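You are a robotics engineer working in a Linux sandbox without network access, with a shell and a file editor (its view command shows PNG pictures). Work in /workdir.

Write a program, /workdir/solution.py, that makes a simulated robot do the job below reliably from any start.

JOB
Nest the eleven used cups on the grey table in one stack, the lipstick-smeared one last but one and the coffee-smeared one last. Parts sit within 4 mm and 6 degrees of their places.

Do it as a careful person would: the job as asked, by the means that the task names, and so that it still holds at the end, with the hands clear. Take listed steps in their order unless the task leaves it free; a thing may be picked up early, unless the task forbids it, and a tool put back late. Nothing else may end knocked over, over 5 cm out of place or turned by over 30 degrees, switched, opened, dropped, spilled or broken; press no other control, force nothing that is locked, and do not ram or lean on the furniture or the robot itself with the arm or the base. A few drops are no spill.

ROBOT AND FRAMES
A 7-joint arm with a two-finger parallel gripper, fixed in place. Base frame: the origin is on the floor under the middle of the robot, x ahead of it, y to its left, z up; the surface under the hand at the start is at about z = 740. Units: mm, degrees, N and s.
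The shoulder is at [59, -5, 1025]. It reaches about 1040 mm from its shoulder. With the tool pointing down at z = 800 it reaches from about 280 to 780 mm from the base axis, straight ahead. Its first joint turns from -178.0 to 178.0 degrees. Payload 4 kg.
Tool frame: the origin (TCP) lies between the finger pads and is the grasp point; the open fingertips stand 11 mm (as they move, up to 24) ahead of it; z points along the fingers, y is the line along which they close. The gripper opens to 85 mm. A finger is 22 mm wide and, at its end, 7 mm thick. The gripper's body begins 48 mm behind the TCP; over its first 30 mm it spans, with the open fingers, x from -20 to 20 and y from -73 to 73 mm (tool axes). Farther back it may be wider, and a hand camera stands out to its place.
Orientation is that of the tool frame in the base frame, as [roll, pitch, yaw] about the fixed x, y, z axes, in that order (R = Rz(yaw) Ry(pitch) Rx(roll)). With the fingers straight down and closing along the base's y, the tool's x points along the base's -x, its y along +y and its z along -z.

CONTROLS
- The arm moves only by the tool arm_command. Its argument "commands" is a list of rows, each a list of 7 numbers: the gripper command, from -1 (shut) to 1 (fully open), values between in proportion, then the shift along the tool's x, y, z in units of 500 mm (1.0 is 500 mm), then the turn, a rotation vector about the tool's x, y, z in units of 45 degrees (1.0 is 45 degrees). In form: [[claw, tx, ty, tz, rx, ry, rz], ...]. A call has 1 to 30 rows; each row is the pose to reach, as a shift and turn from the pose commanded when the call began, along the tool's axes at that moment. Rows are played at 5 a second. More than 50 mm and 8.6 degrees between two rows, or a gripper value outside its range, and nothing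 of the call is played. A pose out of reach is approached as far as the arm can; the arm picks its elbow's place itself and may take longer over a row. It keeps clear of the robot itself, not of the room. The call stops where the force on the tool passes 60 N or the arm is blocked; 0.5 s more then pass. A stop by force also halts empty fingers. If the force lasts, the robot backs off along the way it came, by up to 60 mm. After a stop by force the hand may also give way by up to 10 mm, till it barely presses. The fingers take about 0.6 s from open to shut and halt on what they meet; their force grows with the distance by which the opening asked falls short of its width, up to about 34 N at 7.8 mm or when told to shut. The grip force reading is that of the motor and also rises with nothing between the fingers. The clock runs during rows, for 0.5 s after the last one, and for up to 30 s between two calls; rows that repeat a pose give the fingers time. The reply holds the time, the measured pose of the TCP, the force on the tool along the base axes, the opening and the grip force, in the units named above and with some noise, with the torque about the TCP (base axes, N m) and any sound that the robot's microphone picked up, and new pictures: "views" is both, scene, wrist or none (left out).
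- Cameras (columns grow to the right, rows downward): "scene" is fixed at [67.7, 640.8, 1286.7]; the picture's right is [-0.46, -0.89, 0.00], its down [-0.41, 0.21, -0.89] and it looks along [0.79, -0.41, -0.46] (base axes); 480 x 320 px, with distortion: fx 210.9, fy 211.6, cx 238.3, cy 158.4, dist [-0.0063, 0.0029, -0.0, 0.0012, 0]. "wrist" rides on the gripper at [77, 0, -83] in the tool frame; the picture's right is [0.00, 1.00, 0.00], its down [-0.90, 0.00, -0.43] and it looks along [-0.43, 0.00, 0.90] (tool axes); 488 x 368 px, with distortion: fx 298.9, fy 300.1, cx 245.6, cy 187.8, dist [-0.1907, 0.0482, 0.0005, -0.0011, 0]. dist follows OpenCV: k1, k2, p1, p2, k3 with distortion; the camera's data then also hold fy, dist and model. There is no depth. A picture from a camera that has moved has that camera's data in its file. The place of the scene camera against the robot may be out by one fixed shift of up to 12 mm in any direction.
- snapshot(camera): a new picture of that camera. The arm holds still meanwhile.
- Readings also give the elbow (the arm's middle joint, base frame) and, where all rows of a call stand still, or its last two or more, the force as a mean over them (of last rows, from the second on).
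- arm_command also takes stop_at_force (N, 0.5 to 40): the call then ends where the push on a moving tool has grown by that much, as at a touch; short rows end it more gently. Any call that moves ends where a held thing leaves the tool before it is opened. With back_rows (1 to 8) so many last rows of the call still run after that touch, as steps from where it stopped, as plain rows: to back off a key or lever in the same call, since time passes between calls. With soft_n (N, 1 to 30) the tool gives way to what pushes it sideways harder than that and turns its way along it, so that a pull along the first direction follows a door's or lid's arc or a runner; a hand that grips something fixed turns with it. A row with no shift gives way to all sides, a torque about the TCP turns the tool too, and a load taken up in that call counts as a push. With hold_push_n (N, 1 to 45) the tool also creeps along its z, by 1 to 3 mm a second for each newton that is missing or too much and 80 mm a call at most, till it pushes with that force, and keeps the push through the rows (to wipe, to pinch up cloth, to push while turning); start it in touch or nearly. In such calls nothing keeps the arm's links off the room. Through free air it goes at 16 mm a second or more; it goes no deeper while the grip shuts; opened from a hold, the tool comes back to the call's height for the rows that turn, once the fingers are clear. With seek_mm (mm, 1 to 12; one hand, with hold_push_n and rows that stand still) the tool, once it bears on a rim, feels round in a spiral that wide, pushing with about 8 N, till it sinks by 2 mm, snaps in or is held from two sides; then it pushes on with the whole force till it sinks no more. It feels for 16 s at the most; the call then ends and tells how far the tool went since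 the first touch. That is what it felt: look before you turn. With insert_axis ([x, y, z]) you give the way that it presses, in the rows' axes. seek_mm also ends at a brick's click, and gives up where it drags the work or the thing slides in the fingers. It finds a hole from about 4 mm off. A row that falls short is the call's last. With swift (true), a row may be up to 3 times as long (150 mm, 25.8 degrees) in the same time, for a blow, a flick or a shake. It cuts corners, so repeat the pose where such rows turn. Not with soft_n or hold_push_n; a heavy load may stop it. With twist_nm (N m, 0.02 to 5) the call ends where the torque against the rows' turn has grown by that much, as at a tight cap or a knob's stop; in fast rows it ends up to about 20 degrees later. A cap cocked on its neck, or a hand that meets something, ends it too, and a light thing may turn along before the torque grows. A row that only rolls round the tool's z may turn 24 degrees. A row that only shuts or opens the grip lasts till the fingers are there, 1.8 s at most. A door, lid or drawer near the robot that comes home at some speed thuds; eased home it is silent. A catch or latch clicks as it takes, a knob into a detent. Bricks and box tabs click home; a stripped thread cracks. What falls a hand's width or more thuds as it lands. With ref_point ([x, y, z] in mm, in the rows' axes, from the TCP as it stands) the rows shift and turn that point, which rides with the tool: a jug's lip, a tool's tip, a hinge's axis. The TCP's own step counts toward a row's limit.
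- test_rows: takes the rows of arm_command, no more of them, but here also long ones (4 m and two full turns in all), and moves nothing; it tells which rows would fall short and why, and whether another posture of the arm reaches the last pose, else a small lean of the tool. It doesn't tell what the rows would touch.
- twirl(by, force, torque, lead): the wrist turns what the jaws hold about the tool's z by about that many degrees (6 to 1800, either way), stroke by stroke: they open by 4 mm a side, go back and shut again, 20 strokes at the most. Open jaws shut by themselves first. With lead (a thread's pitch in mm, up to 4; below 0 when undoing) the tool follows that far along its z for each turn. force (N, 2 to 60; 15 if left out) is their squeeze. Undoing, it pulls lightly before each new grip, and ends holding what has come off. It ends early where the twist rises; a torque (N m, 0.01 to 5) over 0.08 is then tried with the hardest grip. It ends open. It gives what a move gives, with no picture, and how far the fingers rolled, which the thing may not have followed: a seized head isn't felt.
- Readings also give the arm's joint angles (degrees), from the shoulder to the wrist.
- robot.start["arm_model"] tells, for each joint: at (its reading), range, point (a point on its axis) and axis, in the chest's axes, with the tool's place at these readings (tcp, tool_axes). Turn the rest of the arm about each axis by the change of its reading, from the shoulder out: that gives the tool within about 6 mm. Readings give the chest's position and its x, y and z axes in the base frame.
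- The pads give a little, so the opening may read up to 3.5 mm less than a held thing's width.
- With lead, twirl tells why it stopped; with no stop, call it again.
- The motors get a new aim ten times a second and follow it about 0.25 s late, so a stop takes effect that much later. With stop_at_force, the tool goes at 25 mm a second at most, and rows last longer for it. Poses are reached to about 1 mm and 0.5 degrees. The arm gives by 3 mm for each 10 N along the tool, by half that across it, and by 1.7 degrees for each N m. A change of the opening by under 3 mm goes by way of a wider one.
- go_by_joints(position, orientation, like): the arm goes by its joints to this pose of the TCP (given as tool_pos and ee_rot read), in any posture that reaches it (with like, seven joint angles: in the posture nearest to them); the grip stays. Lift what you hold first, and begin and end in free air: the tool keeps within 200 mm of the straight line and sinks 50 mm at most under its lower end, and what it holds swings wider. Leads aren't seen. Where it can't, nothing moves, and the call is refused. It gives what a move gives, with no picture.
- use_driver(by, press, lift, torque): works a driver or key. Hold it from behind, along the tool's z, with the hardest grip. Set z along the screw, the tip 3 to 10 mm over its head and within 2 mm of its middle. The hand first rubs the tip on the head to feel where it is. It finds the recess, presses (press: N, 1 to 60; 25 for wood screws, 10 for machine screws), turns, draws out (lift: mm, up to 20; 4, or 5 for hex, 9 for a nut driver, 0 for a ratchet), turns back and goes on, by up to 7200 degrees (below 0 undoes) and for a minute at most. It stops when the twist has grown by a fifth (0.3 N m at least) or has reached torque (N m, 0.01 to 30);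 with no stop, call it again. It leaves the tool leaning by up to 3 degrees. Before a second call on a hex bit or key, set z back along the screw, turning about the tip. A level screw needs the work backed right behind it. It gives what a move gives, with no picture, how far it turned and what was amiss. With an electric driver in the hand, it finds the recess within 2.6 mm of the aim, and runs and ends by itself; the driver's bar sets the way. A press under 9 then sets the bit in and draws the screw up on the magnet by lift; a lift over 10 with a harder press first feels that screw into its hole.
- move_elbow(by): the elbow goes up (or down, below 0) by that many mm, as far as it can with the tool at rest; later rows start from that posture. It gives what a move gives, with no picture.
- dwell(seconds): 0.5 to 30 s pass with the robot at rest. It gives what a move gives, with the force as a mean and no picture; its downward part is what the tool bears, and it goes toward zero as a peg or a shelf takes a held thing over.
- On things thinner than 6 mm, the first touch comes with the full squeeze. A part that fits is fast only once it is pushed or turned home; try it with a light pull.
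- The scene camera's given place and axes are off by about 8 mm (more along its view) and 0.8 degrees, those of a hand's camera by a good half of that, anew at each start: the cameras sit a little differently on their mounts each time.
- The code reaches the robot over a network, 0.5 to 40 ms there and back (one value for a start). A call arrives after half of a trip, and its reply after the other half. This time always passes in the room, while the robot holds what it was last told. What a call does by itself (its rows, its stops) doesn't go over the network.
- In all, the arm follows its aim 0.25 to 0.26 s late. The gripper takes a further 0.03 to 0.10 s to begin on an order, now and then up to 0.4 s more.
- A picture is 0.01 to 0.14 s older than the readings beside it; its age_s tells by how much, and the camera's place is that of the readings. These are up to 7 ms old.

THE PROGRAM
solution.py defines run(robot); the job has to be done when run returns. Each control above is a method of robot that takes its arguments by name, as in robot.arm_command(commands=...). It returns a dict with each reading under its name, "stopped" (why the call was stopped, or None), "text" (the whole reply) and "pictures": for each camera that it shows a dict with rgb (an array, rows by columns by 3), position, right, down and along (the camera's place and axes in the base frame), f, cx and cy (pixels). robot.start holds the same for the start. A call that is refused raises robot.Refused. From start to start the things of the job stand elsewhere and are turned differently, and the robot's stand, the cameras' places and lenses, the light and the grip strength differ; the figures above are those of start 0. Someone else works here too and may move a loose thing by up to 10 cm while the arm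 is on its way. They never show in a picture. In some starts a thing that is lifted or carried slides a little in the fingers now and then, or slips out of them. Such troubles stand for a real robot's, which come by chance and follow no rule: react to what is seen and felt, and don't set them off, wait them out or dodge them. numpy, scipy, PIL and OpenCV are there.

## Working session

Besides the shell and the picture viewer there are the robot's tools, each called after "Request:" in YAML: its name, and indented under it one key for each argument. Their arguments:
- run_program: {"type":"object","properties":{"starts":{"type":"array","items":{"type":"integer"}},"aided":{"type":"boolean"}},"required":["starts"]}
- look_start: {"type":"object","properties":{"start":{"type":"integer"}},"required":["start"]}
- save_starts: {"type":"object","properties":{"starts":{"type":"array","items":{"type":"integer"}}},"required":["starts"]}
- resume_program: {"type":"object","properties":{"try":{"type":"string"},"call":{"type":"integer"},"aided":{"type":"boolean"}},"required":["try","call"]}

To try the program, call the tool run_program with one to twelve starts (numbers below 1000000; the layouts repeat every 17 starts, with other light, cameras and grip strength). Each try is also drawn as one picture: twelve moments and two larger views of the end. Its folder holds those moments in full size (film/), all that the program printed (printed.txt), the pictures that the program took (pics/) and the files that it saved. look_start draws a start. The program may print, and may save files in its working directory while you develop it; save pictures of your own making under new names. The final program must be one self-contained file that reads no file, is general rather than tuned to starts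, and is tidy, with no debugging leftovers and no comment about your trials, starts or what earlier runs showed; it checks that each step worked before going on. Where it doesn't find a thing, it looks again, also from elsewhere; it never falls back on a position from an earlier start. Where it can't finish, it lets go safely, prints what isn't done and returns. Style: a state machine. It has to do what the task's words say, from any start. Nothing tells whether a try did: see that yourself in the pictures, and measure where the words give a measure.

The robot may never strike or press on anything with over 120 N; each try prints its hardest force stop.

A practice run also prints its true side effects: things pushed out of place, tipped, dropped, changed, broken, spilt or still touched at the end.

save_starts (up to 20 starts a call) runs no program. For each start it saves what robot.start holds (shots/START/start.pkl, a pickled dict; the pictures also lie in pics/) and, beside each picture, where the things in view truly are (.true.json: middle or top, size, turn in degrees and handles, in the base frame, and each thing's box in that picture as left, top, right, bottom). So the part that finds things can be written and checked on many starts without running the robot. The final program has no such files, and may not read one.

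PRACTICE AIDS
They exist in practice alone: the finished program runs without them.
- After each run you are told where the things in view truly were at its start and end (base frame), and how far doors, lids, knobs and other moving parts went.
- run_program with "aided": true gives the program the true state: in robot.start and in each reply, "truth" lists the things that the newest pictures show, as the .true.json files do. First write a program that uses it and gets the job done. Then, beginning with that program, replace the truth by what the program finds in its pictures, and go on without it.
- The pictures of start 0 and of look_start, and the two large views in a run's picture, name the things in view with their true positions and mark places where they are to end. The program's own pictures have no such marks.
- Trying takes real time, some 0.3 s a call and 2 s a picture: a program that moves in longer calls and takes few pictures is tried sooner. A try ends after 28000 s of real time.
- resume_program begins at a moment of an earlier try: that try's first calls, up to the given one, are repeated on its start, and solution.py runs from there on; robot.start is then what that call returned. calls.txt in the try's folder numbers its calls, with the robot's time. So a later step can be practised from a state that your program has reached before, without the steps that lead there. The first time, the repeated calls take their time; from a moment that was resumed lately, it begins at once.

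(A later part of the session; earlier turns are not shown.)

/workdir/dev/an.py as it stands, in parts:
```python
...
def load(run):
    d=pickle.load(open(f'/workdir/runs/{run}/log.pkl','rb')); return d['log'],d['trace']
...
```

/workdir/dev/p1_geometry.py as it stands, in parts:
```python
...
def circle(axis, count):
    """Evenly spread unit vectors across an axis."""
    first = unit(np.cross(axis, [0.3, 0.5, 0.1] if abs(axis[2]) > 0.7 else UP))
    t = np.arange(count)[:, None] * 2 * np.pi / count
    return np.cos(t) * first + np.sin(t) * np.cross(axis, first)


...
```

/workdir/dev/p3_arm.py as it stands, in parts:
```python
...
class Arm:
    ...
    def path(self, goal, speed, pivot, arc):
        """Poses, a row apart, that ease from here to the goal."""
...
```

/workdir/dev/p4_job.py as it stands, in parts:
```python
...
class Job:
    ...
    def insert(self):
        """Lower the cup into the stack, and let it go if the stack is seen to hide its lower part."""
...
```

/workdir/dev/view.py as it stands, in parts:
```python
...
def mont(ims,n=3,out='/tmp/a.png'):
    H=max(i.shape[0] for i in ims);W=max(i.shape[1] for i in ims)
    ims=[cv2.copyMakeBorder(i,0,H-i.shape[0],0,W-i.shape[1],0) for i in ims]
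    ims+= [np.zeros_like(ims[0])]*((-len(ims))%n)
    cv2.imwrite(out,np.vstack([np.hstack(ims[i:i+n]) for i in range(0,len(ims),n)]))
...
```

```bash
cd /workdir/dev; cat p2_vision.py
```

```text
# ------------------------------------------------------------------------------------ vision

def sample(image, pixels):
    grid = np.clip(pixels, -1e4, 1e4).astype(np.float32).reshape(len(pixels), -1, 2)
    values = cv2.remap(image, grid, None, cv2.INTER_LINEAR)
    return values.reshape(pixels.shape[:-1] + image.shape[2:])


class Picture:
    """A picture with its camera's model. mount is a shift and a turn that correct the camera's place."""

    def __init__(self, data, mount=np.zeros(6)):
        self.data = data
        self.rgb = np.asarray(data["rgb"], np.float32)
        self.white = self.rgb.min(axis=2)
        self.red = self.rgb @ np.float32([1, -2, 1])
        self.free = np.ones_like(self.white)
        self.place(mount)

    def place(self, mount):
        axes = np.column_stack([self.data[name] for name in ("right", "down", "along")])
        self.eye = np.asarray(self.data["position"]) + axes @ mount[:3]
        self.axes = axes @ turn(mount[3:], 1)
        self.lens = np.array([[self.data["f"], 0, self.data["cx"]],
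                              [0, self.data.get("fy", self.data["f"]), self.data["cy"]], [0, 0, 1]])
        self.dist = np.asarray(self.data.get("dist", np.zeros(5)), float)

    def project(self, points):
        local = (points - self.eye) @ self.axes
        x, y = (local[..., i] / np.maximum(local[..., 2], 1) for i in (0, 1))
        k1, k2, p1, p2, k3 = self.dist
        r2 = x * x + y * y
        gain = 1 + r2 * (k1 + r2 * (k2 + r2 * k3))
        bent = np.stack([x * gain + 2 * p1 * x * y + p2 * (r2 + 2 * x * x),
                         y * gain + 2 * p2 * x * y + p1 * (r2 + 2 * y * y)], axis=-1)
        return bent * np.diag(self.lens)[:2] + self.lens[:2, 2]

    def on_plane(self, pixels, z):
        """Where the rays of these pixels meet a level plane; rays that miss it are left out."""
        flat = cv2.undistortPoints(np.float64(pixels).reshape(-1, 1, 2), self.lens, self.dist)[:, 0]
        rays = np.column_stack([flat, np.ones(len(flat))]) @ self.axes.T
        rays = rays[rays[:, 2] < -0.1]
        return self.eye + rays * ((z - self.eye[2]) / rays[:, 2:])

    def hide(self, points):
        """Leave the hull of these points out of what is measured."""
        hull = cv2.convexHull(np.int32(np.clip(self.project(points), -5e3, 5e3)))
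        cv2.fillPoly(self.free, [hull], 0)
        cv2.polylines(self.free, [hull], True, 0, 5)

    def hide_hand(self, pose, opening):
        half = opening / 2
        for x, y, front in ((11, half + 11, 24), (14, half + 17, -13), (17, half + 33, -24), (18, 65, -36)):
            self.hide(pose.at(list(product((-x, x), (-y, y), (-48, front)))))

    def red_points(self, z):
        """The cup-red pixels, put on a level plane."""
        rows, columns = np.nonzero(self.red_mask())
        return self.on_plane(np.column_stack([columns, rows]), z) if len(rows) else np.zeros((0, 3))

    def red_mask(self):
        share = cv2.GaussianBlur(self.red, (0, 0), 1) / (self.rgb.sum(axis=2) + 60)
        return (share > 0.16) & (self.free > 0)


def rim_candidates(picture, z):
    """Middles of bright rings as large as a cup's rim, with the picture put on a level plane."""
    cell = 1.5
    span = np.arange(-1, 1, cell / np.clip(1.25 * (picture.eye[2] - z), 200, 480))
    span = span * cell / (span[1] - span[0])
    ahead = picture.axes[:, 2]
    middle = picture.eye + ahead * (z - picture.eye[2]) / min(ahead[2], -0.5)
    x, y = np.meshgrid(middle[0] + span, middle[1] + span)
    pixels = picture.project(np.dstack([x, y, np.full_like(x, z)]))
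    flat = cv2.GaussianBlur(sample(picture.white, pixels), (0, 0), 0.6)
    seen = cv2.erode(sample(picture.free, pixels), np.ones((7, 7)))

    def moved(image, by):
        return cv2.warpAffine(image, np.float32([[1, 0, -by[0]], [0, 1, -by[1]]]), image.shape[::-1])

    radii = RIM_RADIUS / cell + np.array([-1.5, 0, 1.5])
    votes = np.zeros((len(radii),) + flat.shape, np.float32)
    count = np.zeros_like(flat)
    directions = circle(UP, 36)[:18]
    for direction in directions:
        flanks = moved(flat, 2.6 * direction), moved(flat, -2.6 * direction)
        ridge = np.minimum(flat - (flanks[0] + flanks[1]) / 2, 12 + 2 * (flat - np.maximum(*flanks)))
        ridge = np.clip(ridge / 20, 0, 1) * seen
        for way in (direction, -direction):
            count += moved(seen, radii[1] * way)
            for vote, radius in zip(votes, radii):
                vote += moved(ridge, radius * way)
    score = votes.max(axis=0) / np.maximum(count, 1.5 * len(directions))
    peaks = (score > 0.42) & (score == cv2.dilate(score, np.ones((25, 25))))
    return [np.array([x[i, j], y[i, j], z]) for i, j in zip(*np.nonzero(peaks))]


def model_edges(picture, cup, with_wall):
    """The cup's edges that face the camera: points, directions along them, and for the edges of its
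    red paint a point on the red side. The rim's points come first; their count is given too."""
    around = circle(cup.axis, 60)
    eye = picture.eye - cup.rim
    height = eye @ cup.axis
    towards = eye - height * cup.axis

    def facing(outward):
        return (outward @ towards - TAPER * height - WALL_RADIUS) / np.linalg.norm(eye)

    shown = around if height > 0 else around[facing(around) > 0]
    points, along = [cup.rim + RIM_RADIUS * shown], [np.cross(cup.axis, shown)]
    inside = [np.tile(cup.rim, (len(shown), 1))]
    limit = (WALL_RADIUS + TAPER * height) / max(np.linalg.norm(towards), 1e-6)
    if with_wall and abs(limit) < 0.9:
        front = around[::2][facing(around[::2]) > 0.06]
        for depth, way in BAND_EDGES:
            points.append(cup.wall(depth, front))
            along.append(np.cross(cup.axis, front))
            inside.append(cup.wall(depth + 2 * way, front))
        depths = np.array([16, 22, 28, 34, 57, 64, 71, 78, 85])
        for side in (-1, 1):
            outward = turn(cup.axis, side * np.degrees(np.arccos(limit))) @ unit(towards)
            points.append(cup.wall(depths, outward))
            along.append(np.tile(cup.axis + TAPER * outward, (len(depths), 1)))
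            inside.append(cup.wall(depths, unit(towards)))
    return np.vstack(points), np.vstack(along), np.vstack(inside), len(shown)


def match_edges(picture, cup, with_wall, reach):
    """Search across each visible edge of the model, reach mm either way, for the edge in the picture."""
    points, along, inside, rim_count = model_edges(picture, cup, with_wall)
    if not len(points):
        return None
    pixels = picture.project(points)
    along = unit(picture.project(points + 0.5 * along) - pixels)
    across = along[:, ::-1] * [1, -1]
    across *= np.where(((picture.project(inside) - pixels) * across).sum(axis=1) < 0, -1, 1)[:, None]
    scale = picture.lens[0, 0] / np.linalg.norm(points - picture.eye, axis=1)
    kernel = np.arange(-12, 13) * 0.25
    offsets = np.arange(-reach - 3, reach + 3.1, 0.25)
    line = pixels[:, None] + (across * scale[:, None])[:, None] * offsets[:, None]
    strips = [line + (along * scale[:, None] * s)[:, None] for s in (-1, 0, 1)]
    bar = (abs(kernel) <= 1.25) / 11 - (abs(kernel) >= 1.75) / 12
    step = np.sign(kernel) * np.exp(-kernel ** 2 / 2)
    on_rim = np.arange(len(points)) < rim_count
    ridge, edge = (cv2.filter2D(sum(sample(image, strip) for strip in strips) / 3, -1,
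                                np.float32(weights[None]))[:, 12:-12]
                   for image, weights in ((picture.white, bar), (picture.red, step / abs(step).sum())))
    response = np.where(on_rim[:, None], ridge, edge)
    best = np.argmax(response * (1 - 0.3 * (offsets[12:-12] / reach) ** 2), axis=1)
    rows = np.arange(len(points))
    from_rim = np.linalg.norm(pixels[:, None] - pixels[None, on_rim], axis=2).min(axis=1, initial=1e4)
    visible = (sample(picture.free, line[:, ::4]).min(axis=1) > 0.99) & (on_rim | (from_rim > 5 * scale))
    found = (response[rows, best] > 9) & (best > 0) & (best < response.shape[1] - 1)
    weights = across / scale[:, None]
    return (points[visible], line[rows, best + 12][visible], weights[visible], found[visible],
            on_rim[visible])


@dataclass
class Fit:
    """A cup fitted to a picture, with the number of edge points in view and of those that agree."""
    cup: Shape
    rim_seen: int = 0
    rim_hits: int = 0
    wall_seen: int = 0
    wall_hits: int = 0

    @property
    def hits(self):
        return self.rim_hits + self.wall_hits

    @property
    def support(self):
        return self.hits / max(self.rim_seen + self.wall_seen, 1)


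SLIDES, RISES, FLOATS, ROLLS = (0, 1), (0, 1, 2), (0, 1, 2, 3, 4, 5), (0, 1, 5)


def fit_cup(picture, cup, freedom, with_wall=False, reaches=(5, 3, 2)):
    """Move the model onto the picture's edges. freedom lists the shifts and turns that it may make."""
    freedom = list(freedom)
    for reach in reaches + (None,):
        matched = match_edges(picture, cup, with_wall, reach or 2)
        if matched is None:
            return Fit(cup)
        points, targets, weights, found, on_rim = matched
        if found.sum() < 8:
            return Fit(cup, rim_seen=on_rim.sum(), wall_seen=(~on_rim).sum())

        def misses(moved):
            return ((picture.project(moved) - targets) * weights).sum(axis=1)

        error = misses(points)
        if reach is None:
            hit = found & (abs(error) < 0.9)
            return Fit(cup, on_rim.sum(), hit[on_rim].sum(), (~on_rim).sum(), hit[~on_rim].sum())
        motions = list(np.eye(3)) + [np.radians(np.cross(axis, points - cup.rim)) for axis in np.eye(3)]
        slopes = np.column_stack([(misses(points + 0.1 * motions[i]) - error) / 0.1 for i in freedom])
        change = np.zeros(6)
        for spread in (1.0, 0.4, 0.2, 0.2):
            trust = found / (1 + ((error + slopes @ change[freedom]) / (spread * reach)) ** 2)
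            normal = slopes.T @ (slopes * trust[:, None]) + 0.02 * np.eye(len(freedom))
            change[freedom] = -np.linalg.solve(normal, slopes.T @ (trust * error))
        cup = Shape(cup.rim + change[:3], turn(change[3:], 1) @ cup.axis)


def measure_rim(picture, rim, freedom=RISES, least=30):
    """The rim of the standing cup that is expected here, or None if it is not there."""
    fit = fit_cup(picture, Shape(np.asarray(rim, float), UP), freedom)
    return fit.cup.rim if fit.rim_hits >= max(least, 0.7 * fit.rim_seen) else None


def find_rims(picture, z):
    """The rims of all standing cups whose height is near z."""
    rims = []
    for candidate in rim_candidates(picture, z):
        rim = measure_rim(picture, candidate)
        if rim is not None and all(gap(rim, other) > 30 for other in rims):
            rims.append(rim)
    return rims


def measure_lying(picture, middle, bearings, least=25):
    """The cup that lies on its side about here, with its mouth towards one of the bearings; or None."""
    fits = [fit_cup(picture, Shape.lying(middle, bearing), ROLLS, True, (12, 9, 6, 4, 3, 2)) for bearing in bearings]
    best = max(fits, key=lambda fit: fit.hits * fit.support)
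    loose = fit_cup(picture, best.cup, FLOATS, True, (6, 4, 3, 2))
    if best.support < 0.7 and loose.cup.outline()[:, 2].min() > TABLE_Z - 8 and abs(loose.cup.axis[2]) < 0.6:
        best = loose
    return best.cup if best.support >= 0.7 and best.wall_hits >= least else None


def find_lying(picture):
    """The cups on their sides: patches of red that have a cup's size and edges."""
    z = TABLE_Z + RIM_RADIUS
    scale = picture.lens[0, 0] / (picture.eye[2] - z)
    disc = cv2.getStructuringElement(cv2.MORPH_ELLIPSE, (int(20 * scale) | 1,) * 2)
    patches = cv2.morphologyEx(np.uint8(picture.red_mask()), cv2.MORPH_CLOSE, disc)
    _, _, stats, centres = cv2.connectedComponentsWithStats(patches)
    large = stats[1:, cv2.CC_STAT_AREA] > 1500 * scale ** 2
    middles = picture.on_plane(centres[1:][large], z) if large.any() else []
    cups = [measure_lying(picture, middle, range(0, 360, 15)) for middle in middles]
    return [cup for cup in cups if cup is not None]


def find_held(picture, pose, expected):
    """The cup in the fingers, in the tool's frame. It may have slid or swung from where it was."""
    side = np.sign(expected.rim[1])

    def fitted(cup, reaches=(8, 6, 4, 3, 2)):
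        return fit_cup(picture, cup.in_base(pose), FLOATS, True, reaches)

    def merit(fit):
        """Many edges agree, the rim passes between the pads, and the cup leans as they would hold it."""
        cup = fit.cup.in_tool(pose)
        rim = cup.rim + RIM_RADIUS * circle(cup.axis, 72)
        pinched = np.any((abs(rim - [0, 0, 6]) < [16, 5, 24]).all(axis=1))
        swung, lean = np.degrees(np.arcsin(cup.axis[:2] * [1, side]))
        return pinched * (fit.hits * fit.support - 1.5 * max(0, pinch_lean(swung) - 1 - lean))

    best = fitted(expected, (5, 4, 3, 2))
    if best.support < 0.85 or merit(best) < 42:
        fits = [best, fitted(expected)]
        for slide, swung, sag in product((0, 9, 18), range(-60, 61, 10), (0, 8)):
            R = turn([0, 1, 0], swung) @ turn([1, 0, 0], side * (pinch_lean(swung) + sag))
            rim = np.array([0, 0, TIP_AHEAD - PINCH_DEPTH + slide]) + R @ [0, side * (RIM_RADIUS - 1), 0]
            fits.append(fitted(Shape(rim, -R[:, 2])))
        best = max(fits, key=merit)
    return best.cup.in_tool(pose) if best.support > 0.6 and merit(best) > 18 else None


def smears(picture, rim):
    """How pink the inside is just under the rim, and how dark and brown lower down."""
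    depths = np.arange(2.0, 20.0, 2.0)[:, None]
    wall = Shape(rim, UP).wall(depths, 0.987 * circle(UP, 120)[None])
    red, green, blue = np.moveaxis(np.log(sample(picture.rgb, picture.project(wall)) + 5), 2, 0)

    def strongest_patch(values):
        smooth = gaussian_filter1d(values.mean(axis=0), 2.2, mode="wrap")
        return (smooth - (np.roll(smooth, 10) + np.roll(smooth, -10)) / 2).max()

    return strongest_patch((red + blue - 2 * green)[:4]), strongest_patch(-(green + blue)[1:] / 2)


def calibrate(sightings, mount):
    """The hand camera's mount under which all sightings of each cup agree, at a standing cup's height.

    A sighting is a picture and a rim's middle in its camera's axes.
    """
    def places(trial):
        for picture in {id(picture): picture for picture, _ in sightings}.values():
            picture.place(trial)
        return np.array([picture.eye + picture.axes @ local for picture, local in sightings])

    first = places(mount)
    same = gap(first[:, None], first[None]) < 35
    noise = np.array([np.linalg.norm(local) for _, local in sightings])[:, None] * [0.002, 0.002, 0.005]
    share = same / noise[:, 0] ** 2
    share /= share.sum(axis=1, keepdims=True)

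    def residuals(trial):
        rims = places(trial)
        wanted = share @ rims
        wanted[:, 2] = RIM_Z
        return np.r_[((rims - wanted) / noise).ravel(), trial / [5, 5, 12, 0.5, 0.5, 0.5]]

    mount = least_squares(residuals, mount, loss="soft_l1").x
    places(mount)
    return mount
```

```bash
cd /workdir/dev; cat p3_arm.py; cat wrap.py; cat build.sh
```

```text
# --------------------------------------------------------------------------------------- arm

class Arm:
    """Moves the tool, works the fingers and takes pictures."""

    def __init__(self, robot):
        self.robot = robot
        self.reading = robot.start
        self.grip = FULL_OPENING
        self.mount = np.zeros(6)
        points = robot.start["arm_model"]["point"]
        self.shoulder = np.array(robot.start["chest position"]) + [points[0][0], points[0][1], points[1][2]]

    @property
    def pose(self):
        R = Rotation.from_euler("xyz", self.reading["ee_rot"], degrees=True).as_matrix()
        return Pose(np.array(self.reading["tool_pos"], float), R)

    @property
    def opening(self):
        return self.reading["opening"]

    @property
    def holds(self):
        return self.opening > EMPTY_OPENING and self.reading["grip_force"] > 2

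    def wrist(self, pose):
        return pose.at([0, 0, -WRIST_TO_TCP]) - self.shoulder

    def yaw(self, pose):
        """The hand's yaw, counted so that going between two of them never passes the last joint's stop."""
        plane = azimuth(self.wrist(pose))
        return plane + wrap(pose.angles()[0] - plane)

    def reaches(self, pose):
        """Whether the arm gets to the pose with its elbow up and no joint near a stop."""
        wrist = self.wrist(pose)
        span = np.linalg.norm(wrist)
        if not WRIST_REACH[0] < span < WRIST_REACH[1] or np.hypot(*wrist[:2]) < 170:
            return False
        hinge = unit(np.cross(UP, wrist))
        corner = np.arccos((span ** 2 + FOREARM ** 2 - UPPER_ARM ** 2) / (2 * span * FOREARM))
        forearm = turn(hinge, np.degrees(corner)) @ unit(wrist)
        return (WRIST_BEND[0] < angle_between(forearm, pose.R[:, 2]) < WRIST_BEND[1]
                and np.cross(hinge, forearm) @ pose.R[:, 2] > -0.2
                and abs(self.yaw(pose) - azimuth(wrist)) < MAX_ROLL)

    def path(self, goal, speed, pivot, arc):
        """Poses, a row apart, that ease from here to the goal."""
        start = self.pose
        ends = np.array([start.at(pivot), goal.at(pivot)]) - self.shoulder
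        yaws = np.array([self.yaw(start), self.yaw(goal)])
        leans = np.array([start.angles()[1], goal.angles()[1]])
        radii, bearings = gap(ends, np.zeros(3)), np.array([azimuth(end) for end in ends])

        def pose_at(progress):
            eased = (progress + progress ** 2 * (3 - 2 * progress)) / 2
            mix = np.array([1 - eased, eased])
            place = mix @ ends
            if arc:
                place = heading(mix @ bearings) * (mix @ radii) + place[2] * UP
            pose = Pose.from_angles(self.shoulder + place, mix @ yaws, mix @ leans)
            return pose.shifted(-pose.R @ pivot)

        probes = [pose_at(progress) for progress in np.linspace(0, 1, 11)]
        rows = max(max(np.linalg.norm(b.p - a.p) / (speed / 5), a.turn_to(b) / 8) for a, b in pairwise(probes))
        count = int(10 * rows) + 2
        return [pose_at(row / count) for row in range(1, count + 1)]

    def move(self, goal, speed=180, pivot=np.zeros(3), arc=False, guard=None, grip=None):
        """Go to a pose and come to rest; pivot is the point of the tool that goes straight.

        With guard, a touch of that force ends the move. Tells whether the tool got there.
        """
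        self.grip = self.grip if grip is None else grip
        options = {} if guard is None else {"stop_at_force": guard}
        for _ in range(8):
            start = self.pose
            poses = self.path(goal, speed, pivot, arc) + [goal] * 2
            self.play([(start.R.T @ (pose.p - start.p), start.R.T @ pose.R) for pose in poses[:26]], **options)
            if self.reading["stopped"] or len(poses) <= 26:
                break
        return not self.reading["stopped"] and np.linalg.norm(self.pose.p - goal.p) < 8 and self.pose.turn_to(goal) < 3

    def play(self, steps, **options):
        claw = 2 * self.grip / FULL_OPENING - 1
        rows = [np.r_[claw, shift / 500, Rotation.from_matrix(R).as_rotvec(degrees=True) / 45].tolist()
                for shift, R in steps]
        self.reading = self.robot.arm_command(commands=rows, **options)

    def set_grip(self, opening):
        self.grip = opening
        self.play([(np.zeros(3), np.eye(3))])

    def take_posture(self, goal):
        """Go to a pose with the elbow straight above the line from shoulder to wrist."""
        plane = azimuth(self.wrist(goal))
        angles = Rotation.from_matrix(goal.R).as_euler("xyz", degrees=True)
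        like = [plane, 15, 0, 75, 0, 85, self.yaw(goal) - plane]
        try:
            self.reading = self.robot.go_by_joints(position=goal.p.tolist(), orientation=angles.tolist(),
                                                   like=[float(angle) for angle in like])
        except self.robot.Refused:
            return False
        return not self.reading["stopped"]

    def look(self):
        picture = Picture(self.robot.snapshot(camera="wrist")["pictures"]["wrist"], self.mount)
        picture.hide_hand(self.pose, self.opening)
        return picture




# ---- development wrapper
import pickle as _pk, os as _os
class _Spy:
    def __init__(s, r): s.r=r; s.start=r.start; s.Refused=r.Refused; s.log=[]; s.last=r.start; s.state=''; s.n=0
    def __getattr__(s, name):
        def call(**kw):
            rep=getattr(s.r,name)(**kw); s.n+=1
            if 'tool_pos' in rep: s.last=rep
            e=dict(n=s.n,call=name,state=s.state,kw={k:v for k,v in kw.items() if k!='commands'},rows=len(kw.get('commands',[])),read={k:v for k,v in s.last.items() if k not in('pictures','truth','arm_model')},truth=rep.get('truth'),mount=s.job.arm.mount.copy())
            for c,p in (rep.get('pictures') or {}).items():
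                p=dict(p); p['png']=cv2.imencode('.png',p.pop('rgb'))[1]; e['pic']=p; e['cam']=c
            s.log.append(e)
            return rep
        return call
def run(robot):
    spy=_Spy(robot); job=Job(spy); spy.job=job
    if '_hook' in globals(): _hook(job,spy)
    state=_first(job) if '_first' in globals() else job.prepare
    trace=[]
    try:
        while state is not None:
            spy.state=state.__name__
            trace.append((spy.n,spy.state,[(p.rim.copy(),p.count,p.pink,p.brown,p is job.stack) for p in job.piles],None if job.held is None else (job.held.rim,job.held.axis),job.grasp))
            state=state()
    finally:
        _pk.dump(dict(log=spy.log,trace=trace),open('log.pkl','wb'))
#!/bin/sh
# usage: build.sh [extra files]   (dev build);  build.sh final
cd /workdir/dev
if [ "$1" = final ]; then cat p1_geometry.py p2_vision.py p3_arm.py p4_job.py > ../solution.py
else cat p1_geometry.py p2_vision.py p3_arm.py p4_job.py wrap.py "$@" > ../solution.py; fi
python3 -m py_compile ../solution.py
```

```bash
cd /workdir/dev; cat p4_job.py
```

```text
# --------------------------------------------------------------------------------------- job

@dataclass(eq=False)
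class Pile:
    """One standing cup, or several in each other. rim and the smears are those of the top one."""
    rim: np.ndarray
    count: int = 1
    pink: float = 0.0
    brown: float = 0.0
    examined: bool = False

    def settle(self, rim):
        """Take on a measured rim, whose height tells how many cups there are."""
        self.count = max(1, 1 + round((rim[2] - RIM_Z) / PITCH))
        self.rim = np.r_[rim[:2], RIM_Z + PITCH * (self.count - 1)]


class Job:
    """The state machine. Each state is a method that returns the next one."""

    def __init__(self, robot):
        self.arm = Arm(robot)
        self.scene = Picture(robot.start["pictures"]["scene"])
        self.piles = []          # all standing cups, the stack among them
        self.sites = []          # places where a cup has stood: table with nothing else on it
        self.views = []          # the looks that are left in the search under way
        self.sightings = []      # what the camera is calibrated from; None once that is done
        self.stack = None
        self.stack_seen = False  # from higher up, since the cup in hand was lifted
        self.levels = {}         # the smears seen on top of the stack at each of its heights
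        self.target = None       # the cup that is being fetched
        self.grasp = None        # how it is to be pinched
        self.held = None         # its shape in the tool's frame, while it is in the fingers
        self.yaw = None          # of the hand, as the cup is put in
        self.setbacks = Counter()
        self.problem = None

    def run(self):
        state = self.prepare
        while state is not None:
            try:
                state = state()
            except self.arm.robot.Refused as refusal:
                state = self.report if self.problem else self.fail(f"A call was refused: {refusal}")

    def fail(self, problem):
        self.problem = problem
        return self.withdraw

    def setback(self, what, state, patience=12):
        """Go on with that state, unless the same thing has gone wrong too often."""
        self.setbacks[what] += 1
        if self.setbacks[what] > patience:
            return self.fail(what)
        print(what)
        return state

    # ---- what is known

    def loose(self):
        return [pile for pile in self.piles if pile is not self.stack]

    def rims(self, but_at=None):
        return [pile.rim for pile in self.piles if but_at is None or gap(pile.rim, but_at) > 30]

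    def missing(self):
        return CUP_COUNT - sum(pile.count for pile in self.piles)

    def ceiling(self):
        """The height above which the hand may travel."""
        return max([CLUTTER_Z] + [rim[2] for rim in self.rims()]) + 15

    def carry_floor(self):
        """The height above which a cup may be carried: lower among the cups' first places than elsewhere."""
        strayed = any(gap(self.sites[:CUP_COUNT], pile.rim).min() > 30 for pile in (self.target, self.stack))
        return max([CLUTTER_Z if strayed else RIM_Z] + [rim[2] for rim in self.rims()]) + 26

    def crowding(self, pose, opening, place):
        """The cost of having the hand here, at work on that place: for being near other cups, and for
        low parts that stick out from the cups' sites to where other things may stand."""
        room = clearance(pose, opening, self.rims(but_at=place))
        centres, radii = hand_balls(pose, opening)
        outside = gap(centres[:, None], np.array(self.sites)[None]).min(axis=1) + radii - 70
        low = np.where(centres[:, 2] - radii < CLUTTER_Z, 1.0, 0.1)
        return 12 * max(0, 15 - room) + 1000 * (room < 2) + np.maximum(outside, 0) @ low

    # ---- moving about

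    def bottom(self, pose):
        """The lowest point of the hand and of what it holds."""
        cup = np.inf if self.held is None else self.held.in_base(pose).outline()[:, 2].min()
        return min(cup, hand_bottom(pose, max(self.arm.grip, LOOK_OPENING)))

    def above(self, pose, floor=None):
        return pose.shifted(UP * ((floor or self.ceiling()) - self.bottom(pose)))

    def rise(self, floor=None):
        """Go straight up until the hand and what it holds are above everything."""
        goal = self.above(self.arm.pose, floor)
        if goal.p[2] > self.arm.pose.p[2] + 5:
            self.arm.move(goal, speed=100)

    def travel(self, pose):
        """Go to a pose above everything; if the arm falls short, go by way of its plain posture."""
        self.rise()
        if self.held is not None:
            return self.arm.move(pose)
        if abs(self.arm.reading["joint angles"][2]) < 50 and self.arm.move(pose, 180, arc=True, grip=LOOK_OPENING):
            return True
        self.rise(self.ceiling() + 95)
        plane = azimuth(self.arm.wrist(pose))
        self.arm.take_posture(self.high_pose(plane, self.arm.yaw(pose) - plane))
        return self.arm.move(pose, arc=True, grip=LOOK_OPENING)

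    def high_pose(self, plane, roll):
        place = self.arm.shoulder + 450 * heading(plane)
        return Pose.from_angles(np.r_[place[:2], TABLE_Z + 400], plane + roll, np.zeros(3))

    # ---- looking

    def viewpoint(self, point, distance, roll):
        """A tool pose from which the camera looks down on a point, clear of the fingers in the picture."""
        inward = heading(azimuth(self.arm.shoulder - point))
        plane = azimuth(-inward)
        wanted = self.arm.yaw(self.arm.pose) if roll is None else plane + roll
        for slope in (0, 8, -8, 16, -16, 24, 32, 40):
            tip = turn(np.cross(UP, inward), slope)
            options = []
            for yaw in plane + np.arange(-120, 121, 15):
                R = tip @ Pose.from_angles(point, yaw, [0, 12, 0]).R
                pose = Pose(point + tip @ UP * distance - R @ CAMERA_AT, R)
                pose = pose.shifted(UP * max(0, self.ceiling() - self.bottom(pose)))
                if self.arm.reaches(pose):
                    options.append((abs(yaw - wanted), pose))
            if options:
                return min(options, key=lambda option: option[0])[1]
        return None

    def look_at(self, point, distance, roll=None):
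        pose = self.viewpoint(point, distance, roll)
        if pose is not None:
            self.travel(pose)
        picture = self.arm.look()
        if self.held is not None:
            picture.hide(self.held.in_base(self.arm.pose).outline())
        return picture

    def sweep(self):
        """Looks from high up along an arc round the robot, first where the scene picture has the most red."""
        red = self.scene.red_points(TABLE_Z + CUP_HEIGHT / 2)
        points = [np.r_[(self.arm.shoulder + 530 * heading(plane))[:2], RIM_Z] for plane in range(-120, 121, 20)]
        points.sort(key=lambda point: -np.sum(gap(red, point) < 250))
        return [(point, 370, roll) for roll in (90, -90) for point in points]

    def note_rims(self, picture):
        """Bring the list of standing cups up to date with a picture."""
        rims = []
        for z in {RIM_Z, self.stack.rim[2] if self.stack else RIM_Z}:
            for rim in find_rims(picture, z):
                if (RIM_Z - 25 < rim[2] < RIM_Z + 100 and gap(rim, self.arm.shoulder) < 950
                        and all(gap(rim, other) > 30 for other in rims)):
                    rims.append(rim)
        for pile in list(self.piles):
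            if all(gap(pile.rim, rim) > 30 for rim in rims):
                fit = fit_cup(picture, Shape(pile.rim, UP), SLIDES)
                if fit.rim_seen > 54 and fit.support < 0.4:
                    self.piles.remove(pile)
        for rim in rims:
            if all(gap(rim, pile.rim) > 30 for pile in self.piles):
                self.piles = [pile for pile in self.piles if gap(rim, pile.rim) > 70] + [Pile(rim)]
        self.note_sightings(picture, rims)

    def note_sightings(self, picture, rims):
        if self.sightings is not None:
            self.sightings += [(picture, (rim - picture.eye) @ picture.axes) for rim in rims]

    def look_into(self, pile, roll=None):
        """Look straight into a pile for its smears. Gives the sighting of its rim, or None if it is gone."""
        picture = self.look_at(np.r_[pile.rim[:2], max(pile.rim[2], RIM_Z)], 165, roll)
        for rise in (0, 14, -14, 28):
            rims = find_rims(picture, pile.rim[2] + rise)
            near = [rim for rim in rims if gap(rim, pile.rim) < 30 and rim[2] > RIM_Z - 25]
            if near:
                self.note_sightings(picture, rims)
                pile.pink, pile.brown = smears(picture, near[0])
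                pile.examined = True
                pile.settle(near[0])
                return picture, (near[0] - picture.eye) @ picture.axes
        self.piles.remove(pile)
        return None

    def plan_search(self, clue):
        """Plan to look around the place where a cup was lost, and then over the whole table."""
        self.views = [(np.r_[clue[:2], RIM_Z], 300, roll) for roll in (None, 90, -90, 0)] + self.sweep()

    def lose(self, what, clue):
        """A cup is not where it should be. It may have gone into one of the piles near by."""
        self.plan_search(clue)
        for pile in self.piles:
            pile.examined &= bool(gap(pile.rim, clue) > 85)
        return self.setback(what, self.search)

    def measure_held(self):
        """Look at the cup in the fingers. Gives the picture with the cup hidden, or None if it is not seen."""
        for lift in (0, 30):
            if lift:
                self.arm.move(self.arm.pose.shifted(UP * lift))
            if self.arm.opening < EMPTY_OPENING:
                break
            picture = self.arm.look()
            held = find_held(picture, self.arm.pose, self.held)
            if held is not None:
                self.held = held
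                picture.hide(held.in_base(self.arm.pose).outline())
                return picture
        return None

    # ---- taking and placing

    def plan_pinch(self):
        """The best way to pinch the target: in reach, clear of the other cups, from the side of free table."""
        cup = Shape(self.target.rim, UP)
        others = np.array(self.rims(but_at=cup.rim))
        sites = np.array([site for site in self.sites if gap(site, cup.rim) > 50])
        options = []
        for slant, bearing, side in product((0, 12, -12, 24, -24, 34, -34), range(0, 360, 15), (1, -1)):
            grasp = (heading(bearing), side, slant, PINCH_DEPTH - abs(slant) / 8)
            pose = pinch_pose(cup, *grasp)
            if self.arm.reaches(pose) and self.arm.reaches(self.above(pose)):
                behind = cup.rim + 90 * heading(bearing)
                cost = (6 * abs(slant) + self.crowding(pose, LOOK_OPENING, cup.rim)
                        + gap(sites, behind).min() + max(0, 90 - gap(others, behind).min())
                        + 0.1 * abs(self.arm.yaw(pose) - self.arm.yaw(self.arm.pose)))
                options.append((cost, grasp))
        return min(options, key=lambda option: option[0])[1] if options else None

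    def seat(self):
        return self.stack.rim + UP * (PITCH + 2)

    def resting(self, rim, yaw):
        """The tool pose with the held cup upright and its rim here, or as near as the fingertips allow."""
        R = Pose.from_angles(np.zeros(3), yaw, np.zeros(3)).R @ swing(self.held.axis, -UP)
        pose = Pose(rim - R @ self.held.rim, R)
        tips = pose.at(list(product((-11, 11), (-10, 10), [TIP_AHEAD])))
        under = max((pile.rim[2] for pile in self.piles if gap(pile.rim, rim) < 30), default=TABLE_Z)
        return pose.shifted(UP * max(0, under + BEAD + 3 - tips[:, 2].min()))

    def hovering(self, rim, yaw):
        return self.above(self.resting(rim, yaw), self.carry_floor())

    def plan_yaw(self, rim):
        """The yaw at which the hand best fits when it brings the cup's rim to this place."""
        now = self.arm.yaw(self.arm.pose)
        options = []
        for yaw in now + np.arange(-180, 180, 10):
            pose = self.resting(rim, yaw)
            if self.arm.reaches(pose) and self.arm.reaches(self.hovering(rim, yaw)):
                cost = self.crowding(pose, RELEASE_OPENING, rim) + 0.5 * abs(self.arm.yaw(pose) - now)
                options.append((cost, yaw))
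        return min(options)[1] if options else None

    def bring_over(self, rim, yaw):
        self.rise(self.carry_floor() - 5)
        return self.arm.move(self.hovering(rim, yaw), speed=120, pivot=self.held.middle())

    def stand_on_table(self):
        """Stand the held cup on the nearest free site, or else lower it where it is, and let it go."""
        here = self.held.in_base(self.arm.pose).rim
        free = [np.r_[site[:2], RIM_Z + 1] for site in self.sites if np.all(gap(self.rims(), site) > 88)]
        for rim in sorted(free, key=lambda rim: gap(rim, here)):
            yaw = self.plan_yaw(rim)
            if yaw is not None:
                self.bring_over(rim, yaw)
                break
        self.arm.move(self.above(self.arm.pose, TABLE_Z + 1), guard=2.5)
        self.arm.set_grip(LOOK_OPENING)
        self.held = None

    # ---- states: finding the cups

    def prepare(self):
        self.arm.move(self.arm.pose.shifted(UP * max(0, TABLE_Z + 380 - self.arm.pose.p[2])), grip=LOOK_OPENING)
        self.views = self.sweep()
        self.arm.take_posture(self.high_pose(azimuth(self.views[0][0] - self.arm.shoulder), 90))
        return self.survey

    def survey(self):
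        """Look over the table from high up until all cups are accounted for."""
        for view in self.views[:len(self.views) // 2]:
            self.views.pop(0)
            self.note_rims(self.look_at(*view))
            if self.missing() <= 0:
                break
        if not self.sightings:
            return self.fail("No cup is found.")
        self.arm.mount = calibrate(self.sightings, self.arm.mount)
        return self.inspect

    def inspect(self):
        """Look into each cup that is new, for its exact place and its smears."""
        fresh = sorted((pile for pile in self.piles if not pile.examined),
                       key=lambda pile: azimuth(pile.rim - self.arm.shoulder))
        if fresh and gap(fresh[-1].rim, self.arm.pose.p) < gap(fresh[0].rim, self.arm.pose.p):
            fresh.reverse()
        rolls = np.linspace(100, -100, len(fresh)) if len(fresh) > 3 else [None] * 3
        seen = [(pile, self.look_into(pile, roll)) for pile, roll in zip(fresh, rolls)]
        if self.sightings:
            self.arm.mount = calibrate(self.sightings, self.arm.mount)
            self.sightings = None
        for pile, sighting in seen:
            if sighting is not None:
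                picture, local = sighting
                pile.settle(picture.eye + picture.axes @ local)
                self.sites.append(pile.rim)
        return self.choose

    def search(self):
        """Take the next look for the cups that are missing."""
        if not self.views:
            return self.fail(f"{self.missing()} of the cups cannot be found standing on the table.")
        self.note_rims(self.look_at(*self.views.pop(0)))
        return self.inspect

    def choose(self):
        """Pick the stack's first cup if there is none yet, and the cup to go in next."""
        if self.missing() > 0:
            return self.search
        tallest = max(self.piles, key=lambda pile: pile.count)
        if tallest.count > 1:
            self.stack = tallest
            self.levels[tallest.count] = tallest.pink, tallest.brown
        loose = self.loose()
        if not loose:
            return self.withdraw
        coffee = max(loose, key=lambda pile: pile.brown)
        lipstick = max((pile for pile in loose if pile is not coffee), key=lambda pile: pile.pink, default=None)
        plain = [pile for pile in loose if pile not in (coffee, lipstick)]
        if self.stack in self.piles:
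            self.target = min(plain, key=lambda pile: gap(pile.rim, self.stack.rim), default=lipstick or coffee)
            return self.approach
        if coffee.brown < LEAST_BROWN or lipstick.pink < LEAST_PINK:
            for pile in loose:
                pile.examined = False
            return self.setback("The two smeared cups are not told from the others.", self.inspect, patience=2)
        self.stack = max(plain, key=self.shelter)
        return self.choose

    def shelter(self, pile):
        """How well a cup suits as the stack's foot: deep among the others, and in easy reach."""
        hull = cv2.convexHull(np.float32([rim[:2] for rim in self.rims()]))
        depth = cv2.pointPolygonTest(hull, tuple(map(float, pile.rim[:2])), True)
        return depth - 2 * max(0, abs(gap(pile.rim, self.arm.shoulder) - 480) - 140)

    # ---- states: one cup into the stack

    def approach(self):
        """Bring the hand over the cup and see that the cup is still there."""
        self.grasp = self.plan_pinch()
        if self.grasp is None:
            return self.fail("A cup stands out of reach.")
        if not self.travel(self.above(pinch_pose(Shape(self.target.rim, UP), *self.grasp))):
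            return self.setback("The hand did not get over the cup.", self.approach, patience=5)
        rim = measure_rim(self.arm.look(), self.target.rim, SLIDES)
        if rim is None:
            self.piles.remove(self.target)
            return self.lose("The cup is not where it was.", self.target.rim)
        self.target.rim = rim
        return self.pinch

    def pinch(self):
        """Lower the fingers astride the rim and shut them."""
        cup = Shape(self.target.rim, UP)
        arrived = self.arm.move(pinch_pose(cup, *self.grasp), guard=3)
        rim = measure_rim(self.arm.look(), cup.rim, SLIDES, least=15) if arrived else None
        self.piles.remove(self.target)
        if rim is None or gap(rim, cup.rim) > 5:
            return self.lose("The cup is not between the fingers.", cup.rim)
        self.arm.set_grip(0)
        if self.arm.opening < EMPTY_OPENING:
            self.arm.set_grip(LOOK_OPENING)
            return self.lose("The fingers shut on nothing.", cup.rim)
        self.held = cup.in_tool(self.arm.pose)
        self.stack_seen = False
        return self.lift

    def lift(self):
        """Lift the cup above the others, drawing it in if it is at the end of the arm's reach."""
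        goal = self.above(self.arm.pose, self.carry_floor())
        inward = heading(azimuth(self.arm.shoulder - goal.p))
        goals = (goal.shifted(inward * by) for by in range(0, 80, 5))
        self.arm.move(next(filter(self.arm.reaches, goals), goal), speed=80)
        return self.carry if self.measure_held() else self.unsure

    def carry(self):
        """Bring the cup upright over the stack."""
        self.yaw = self.plan_yaw(self.seat())
        if self.yaw is None:
            return self.setback("The cup cannot go into the stack as it is held.", self.put_down, patience=4)
        self.bring_over(self.seat(), self.yaw)
        return self.aim

    def aim(self):
        """See that the cup hangs true, and that the stack is under it."""
        picture = self.measure_held()
        if picture is None:
            return self.unsure
        cup = self.held.in_base(self.arm.pose)
        if gap(cup.middle(), self.stack.rim) > 4 or angle_between(cup.axis, UP) > 3:
            return self.setback("The cup does not hang true over the stack.", self.carry, patience=30)
        rim = measure_rim(picture, self.stack.rim, SLIDES, least=14)
        if self.stack_seen or (rim is not None and gap(rim, self.stack.rim) < 4):
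            return self.insert
        return self.find_stack

    def find_stack(self):
        """The stack is hidden by the cup in hand or has been moved: look for it from higher up."""
        others = self.rims(but_at=self.stack.rim)
        for roll in (None, 90, 0, -90):
            picture = self.look_at(self.stack.rim, 280, roll)
            if self.arm.opening < EMPTY_OPENING:
                return self.unsure
            rims = [measure_rim(picture, np.r_[rim[:2], self.stack.rim[2]], SLIDES)
                    for rim in find_rims(picture, self.stack.rim[2])
                    if gap(rim, self.stack.rim) < 150 and all(gap(rim, other) > 40 for other in others)]
            if len(rims) == 1 and rims[0] is not None:
                self.stack.rim = rims[0]
                self.stack_seen = True
                return self.carry
        self.stack.examined = False
        return self.setback("The stack is not seen.", self.put_down, patience=4)

    def insert(self):
        """Lower the cup into the stack, and let it go if the stack is seen to hide its lower part."""
        self.stack_seen = False
        goal = self.resting(self.seat(), self.yaw)
        self.arm.move(self.hovering(self.seat(), self.yaw), pivot=self.held.middle())
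        if self.arm.opening > EMPTY_OPENING:
            self.arm.move(goal, guard=2.5)
        if self.arm.opening < EMPTY_OPENING:
            return self.unsure
        fit = fit_cup(self.arm.look(), self.held.in_base(self.arm.pose), FLOATS, True, reaches=())
        if self.arm.pose.p[2] > goal.p[2] + 15 or fit.wall_hits > 0.55 * fit.wall_seen:
            return self.setback("The cup did not go into the stack.", self.carry, patience=6)
        self.arm.set_grip(RELEASE_OPENING)
        self.held = None
        self.stack.settle(self.stack.rim + UP * PITCH * self.target.count)
        return self.check

    def check(self):
        """See that the stack has grown by the cup, and that the cup sits fully in it."""
        count = self.stack.count
        self.plan_search(self.stack.rim)
        self.look_into(self.stack)
        if self.stack.count <= count:
            return self.choose
        self.rise()
        self.stack.settle(self.stack.rim - UP * PITCH * (self.stack.count - count))
        return self.setback("The cup sits too high in the stack.", self.press, patience=5)

    # ---- states: when things go wrong, and the end

    def press(self):
        """Push the top cup home, with a fingertip on either side of its rim."""
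        place, now = self.stack.rim + UP * 12, self.arm.yaw(self.arm.pose)
        poses = [Pose.from_angles(place, now + by, np.zeros(3)) for by in range(-180, 180, 15)]
        pose = min(poses, key=lambda pose: self.crowding(pose, PRESS_OPENING, place) + 1e4 * (not self.arm.reaches(pose)))
        if self.arm.move(pose.shifted(UP * 90), grip=PRESS_OPENING):
            self.arm.move(pose, guard=4)
        return self.check

    def unsure(self):
        """The cup is not seen in the fingers: it has slipped out, or it hangs in a way that is not known."""
        if self.arm.opening > EMPTY_OPENING:
            return self.setback("The cup is not made out in the fingers.", self.put_down, patience=4)
        clue = self.held.in_base(self.arm.pose).middle()
        self.held = None
        return self.lose("The cup slipped out of the fingers.", clue)

    def put_down(self):
        """Stand the cup on the table, to start on it afresh."""
        self.stand_on_table()
        self.plan_search(self.arm.pose.p)
        return self.search

    def withdraw(self):
        """Leave nothing in the fingers, and take the hand up and away."""
        if self.held is not None:
            self.stand_on_table()
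        self.rise(self.ceiling() + 80)
        if self.sites:
            far = max(self.sites, key=lambda site: gap(site, self.arm.pose.p))
            self.travel(self.high_pose(azimuth(far - self.arm.shoulder), 0))
        return self.report

    def report(self):
        nested = self.stack.count if self.stack in self.piles else 0
        pink, brown = self.levels.get(CUP_COUNT - 1, (0, 0))[0], self.levels.get(CUP_COUNT, (0, 0))[1]
        if self.problem:
            print(f"Not done: {nested} of the {CUP_COUNT} cups are in the stack. {self.problem}")
        elif pink < LEAST_PINK or brown < LEAST_BROWN:
            print("Not done: the cups are nested, but the smears are not seen on the last two.")
        else:
            print("The cups are nested in one stack, the lipstick one last but one and the coffee one last.")


def run(robot):
    Job(robot).run()
```

```bash
cd /workdir/dev; cat t17.py; cat an.py; cat view.py; ls /workdir /workdir/runs /workdir/shots | head -80
```

```text
from an import *
exec(open('p3_arm.py').read())
import glob,time
class R: pass
# clasp pose sanity
c=Shape.lying(np.array([500,0,0.]),0); print(c, c.outline()[:,2].min())
for side in(1,-1):
    p=clasp_pose(c,side,18,0); print(p.p,p.R.round(2),np.linalg.det(p.R),p.angles())
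# reach model on logged poses
r=R(); r.start=pickle.load(open('/workdir/shots/0/start.pkl','rb')); arm=Arm(r); bad=0;n=0
for run in sorted(glob.glob('/workdir/runs/009*')):
    log,tr=load(run.split('/')[-1])
    for e in log:
        if e['call']=='snapshot':
            pose=pose_of(e); n+=1; w=arm.wrist(pose)
            if not arm.reaches(pose): bad+=1; print(run[-8:],e['n'],e['state'],np.linalg.norm(w).round(),e['read']['joint angles'])
print(bad,n)
log,tr=load('009_start19')
for e in log:
    if 'pic' in e and (e['n']>165 or e['n']<12):
        p=pic_of(e); t0=time.time(); L=find_lying(p)
        print(e['n'],[(c.middle().round(1),round(azimuth(c.axis))) for c in L],[(t['centre'],t['tilt']) for t in e['truth'] if t['tilt']>20],round(time.time()-t0,2))
import pickle,sys,glob
exec(open('/workdir/dev/p1_geometry.py').read()+open('/workdir/dev/p2_vision.py').read())
from view import *
def load(run):
    d=pickle.load(open(f'/workdir/runs/{run}/log.pkl','rb')); return d['log'],d['trace']
def pose_of(e): return Pose(np.array(e['read']['tool_pos'],float),Rotation.from_euler('xyz',e['read']['ee_rot'],degrees=True).as_matrix())
def rgb_of(e): return cv2.imdecode(e['pic']['png'],1)
def pic_of(e,mount=None):
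    p=Picture(dict(e['pic'],rgb=rgb_of(e)),e['mount'] if mount is None else mount)
    if e['cam']=='wrist': p.hide_hand(pose_of(e),e['read']['opening'])
    return p
def events(run):
    log,tr=load(run); out=[]; k=0; prev=None
    for n,st,piles,held,g in tr:
        if st=='lift': k+=1; prev=held
        elif held is not None and prev is not None:
            d=np.linalg.norm(held[0]-prev[0]); a=angle_between(held[1],prev[1])
            if d>7 or a>4: out.append(f'#{k} call{n} before {st}: drim={(held[0]-prev[0]).round()} ang={a:.0f} slant={g[2]}')
            prev=held
        if st in('dropped','unsure','search','give_up','find_stack','put_down','press','right'): out.append(f'#{k} call{n} {st}')
    stops=[(e['n'],e['state'],e['read']['stopped'][8:50]) for e in log if e['call']!='snapshot' and e['read']['stopped']]
    print(run,'mount',log[-1]['mount'].round(1),out,stops)
if __name__=='__main__':
    for r in sorted(glob.glob(f'/workdir/runs/{sys.argv[1]}*')): events(r.split('/')[-1])
import pickle,cv2,numpy as np,sys
def mont(ims,n=3,out='/tmp/a.png'):
    H=max(i.shape[0] for i in ims);W=max(i.shape[1] for i in ims)
    ims=[cv2.copyMakeBorder(i,0,H-i.shape[0],0,W-i.shape[1],0) for i in ims]
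    ims+= [np.zeros_like(ims[0])]*((-len(ims))%n)
    cv2.imwrite(out,np.vstack([np.hstack(ims[i:i+n]) for i in range(0,len(ims),n)]))
def lab(rgb,t):
    im=rgb[:,:,::-1].copy(); cv2.putText(im,t,(5,20),0,.6,(0,255,255),2); return im
/workdir:
__pycache__
dev
pics
runs
shots
solution.py
start0

/workdir/runs:
002_start0
003_start0
004_start0
004_start1
004_start5
004_start8
005_start1
006_start0
006_start1
006_start12
006_start5
007_start10
007_start2
007_start3
007_start4
007_start6
007_start7
007_start8
007_start9
008_start10
008_start11
008_start13
008_start14
008_start15
008_start16
008_start8
009_start17
009_start18
009_start19
009_start20
009_start21
009_start22
009_start23
009_start24
009_start25
009_start26
009_start27
009_start28

/workdir/shots:
0
1
10
11
12
13
14
15
16
2
3
4
5
6
7
8
9
```

```bash
cd /workdir; ls shots/0 shots/0/pics; python3 -c "
import json,glob
for f in sorted(glob.glob('shots/0/pics/*scene*.true.json')):
    d=json.load(open(f))
    for t in (d if isinstance(d,list) else d.get('things',d)): print(t)
"
```

```text
shots/0:
pics
start.pkl

shots/0/pics:
000_scene.json
000_scene.png
000_scene.true.json
000_wrist.json
000_wrist.png
000_wrist.true.json
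{'name': 'white-banded paper cup', 'centre': [432.0, 286.0, 794.0], 'size': [83.0, 83.0, 108.0], 'yaw': 51.0, 'tilt': 0, 'foot_top_z': [740.0, 848.0], 'box': [273, 208, 300, 246]}
{'name': 'white-banded paper cup', 'centre': [395.0, 175.0, 794.0], 'size': [83.0, 83.0, 108.0], 'yaw': -136.0, 'tilt': 0, 'foot_top_z': [740.0, 848.0], 'box': [308, 204, 336, 244]}
{'name': 'white-banded paper cup', 'centre': [758.0, -79.0, 794.0], 'size': [83.0, 83.0, 108.0], 'yaw': 96.0, 'tilt': 0, 'foot_top_z': [740.0, 848.0], 'box': [295, 149, 312, 173]}
{'name': 'white-banded paper cup', 'centre': [513.0, 110.0, 794.0], 'size': [83.0, 83.0, 108.0], 'yaw': 180.0, 'tilt': 0, 'foot_top_z': [740.0, 848.0], 'box': [299, 181, 323, 215]}
{'name': 'white-banded paper cup', 'centre': [476.0, 436.0, 794.0], 'size': [83.0, 83.0, 108.0], 'yaw': -139.0, 'tilt': 0, 'foot_top_z': [740.0, 848.0], 'box': [222, 213, 251, 256]}
{'name': 'white-banded paper cup', 'centre': [604.0, 19.0, 794.0], 'size': [83.0, 83.0, 108.0], 'yaw': -87.0, 'tilt': 0, 'foot_top_z': [740.0, 848.0], 'box': [300, 166, 322, 184]}
{'name': 'white-banded paper cup', 'centre': [714.0, 54.0, 794.0], 'size': [83.0, 83.0, 108.0], 'yaw': -41.0, 'tilt': 0, 'foot_top_z': [740.0, 848.0], 'box': [278, 158, 296, 172]}
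{'name': 'white-banded paper cup', 'centre': [362.0, 385.0, 794.0], 'size': [83.0, 83.0, 108.0], 'yaw': 36.0, 'tilt': 0, 'foot_top_z': [740.0, 848.0], 'box': [257, 233, 290, 281]}
{'name': 'white-banded paper cup', 'centre': [598.0, 541.0, 794.0], 'size': [83.0, 83.0, 108.0], 'yaw': 148.0, 'tilt': 0, 'foot_top_z': [740.0, 848.0], 'box': [175, 200, 202, 239]}
{'name': 'lipstick-smeared banded cup', 'centre': [626.0, 135.0, 794.0], 'size': [83.0, 83.0, 108.0], 'yaw': -15.0, 'tilt': 0, 'foot_top_z': [740.0, 848.0], 'box': [275, 170, 296, 190]}
{'name': 'coffee-smeared banded cup', 'centre': [537.0, 223.0, 794.0], 'size': [83.0, 83.0, 108.0], 'yaw': -15.0, 'tilt': 0, 'foot_top_z': [740.0, 848.0], 'box': [270, 185, 294, 218]}
{'name': 'menu sign', 'centre': [653.0, 245.0, 776.0], 'size': [90.0, 5.0, 60.0], 'yaw': 135.0, 'tilt': 0, 'foot_top_z': [746.0, 806.0], 'box': [255, 181, 261, 203]}
{'name': 'square post', 'centre': [718.0, 180.0, 815.0], 'size': [18.0, 18.0, 138.0], 'yaw': 135.0, 'tilt': 0, 'foot_top_z': [746.0, 884.0], 'box': [260, 159, 266, 185]}
{'name': 'parts holder', 'centre': [693.0, 205.0, 752.0], 'size': [230.0, 60.0, 24.0], 'yaw': 135.0, 'tilt': 0, 'foot_top_z': [740.0, 764.0], 'box': [247, 173, 272, 210]}
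{'name': 'square post', 'centre': [757.0, 141.0, 815.0], 'size': [18.0, 18.0, 138.0], 'yaw': 135.0, 'tilt': 0, 'foot_top_z': [746.0, 884.0], 'box': [264, 154, 269, 179]}
{'name': 'red dripper lid', 'centre': [581.0, 355.0, 757.0], 'size': [84.0, 84.0, 35.0], 'yaw': 135.0, 'tilt': 0, 'foot_top_z': [740.0, 775.0], 'box': [233, 209, 254, 223]}
```

View /workdir/start0/pics/000_scene.png

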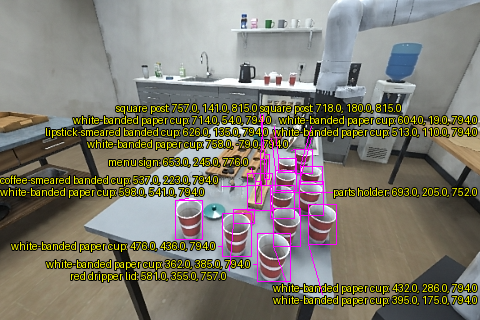

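```bash
cd /workdir; ls runs/009_start19 runs/009_start19/film | head -40; python3 - <<'E'
import json,glob,numpy as np,cv2,pickle
ims=[]
for s in range(17):
    d=json.load(open(f'shots/{s}/pics/000_scene.true.json'))
    d=d if isinstance(d,list) else d.get('things',d)
    im=np.full((360,300,3),255,np.uint8)
    f=lambda p:(int(p[0]/4+40),int(180-p[1]/4))
    cv2.circle(im,f((59,-5)),10,(0,0,0),1)
    for t in d:
        if 'cup' in t['name'] and t['size'][2]==108: cv2.circle(im,f(t['centre']),10,(0,0,255),1)
        else:
            b=cv2.boxPoints((t['centre'][:2],t['size'][:2],t['yaw'])); cv2.polylines(im,[np.int32([f(p) for p in b])],True,(255,0,0) if t['foot_top_z'][1]>800 else (0,160,0),1)
    cv2.putText(im,str(s),(5,20),0,.6,(0,0,0),1); ims.append(im)
    print(s,sorted({(t['name'],t['foot_top_z'][1]) for t in d if not('cup' in t['name'] and t['size'][2]==108)}))
import sys; sys.path.insert(0,'dev')
from view import mont
mont(ims,6)
E
```

```text
runs/009_start19:
calls.txt
film
film.png
log.pkl
pics
printed.txt
solution.py

runs/009_start19/film:
00_0s.png
01_20s.png
02_41s.png
03_61s.png
04_82s.png
05_104s.png
06_131s.png
07_161s.png
08_191s.png
09_234s.png
10_294s.png
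11_336s.png
0 [('menu sign', 806.0), ('parts holder', 764.0), ('red dripper lid', 775.0), ('square post', 884.0)]
1 [('menu sign', 806.0), ('parts holder', 764.0), ('square post', 884.0)]
2 [('menu sign', 806.0), ('square post', 884.0)]
3 [('red dripper lid', 775.0)]
4 [('menu sign', 806.0), ('parts holder', 764.0), ('red dripper lid', 775.0), ('square post', 884.0)]
5 [('menu sign', 806.0), ('parts holder', 764.0), ('square post', 884.0)]
6 []
7 [('red dripper lid', 775.0)]
8 []
9 [('coffee glass', 822.0), ('menu sign', 806.0), ('parts holder', 764.0), ('square post', 884.0)]
10 []
11 [('red dripper lid', 775.0), ('teal dripper lid', 775.0)]
12 [('coffee glass', 822.0), ('menu sign', 806.0), ('parts holder', 764.0), ('red dripper lid', 775.0), ('square post', 884.0)]
13 [('menu sign', 806.0), ('parts holder', 764.0), ('square post', 884.0)]
14 [('coffee glass', 822.0), ('menu sign', 806.0), ('red dripper lid', 775.0), ('square post', 884.0), ('teal dripper lid', 775.0)]
15 [('menu sign', 806.0), ('red dripper lid', 775.0)]
16 [('menu sign', 806.0), ('red dripper lid', 775.0)]
```

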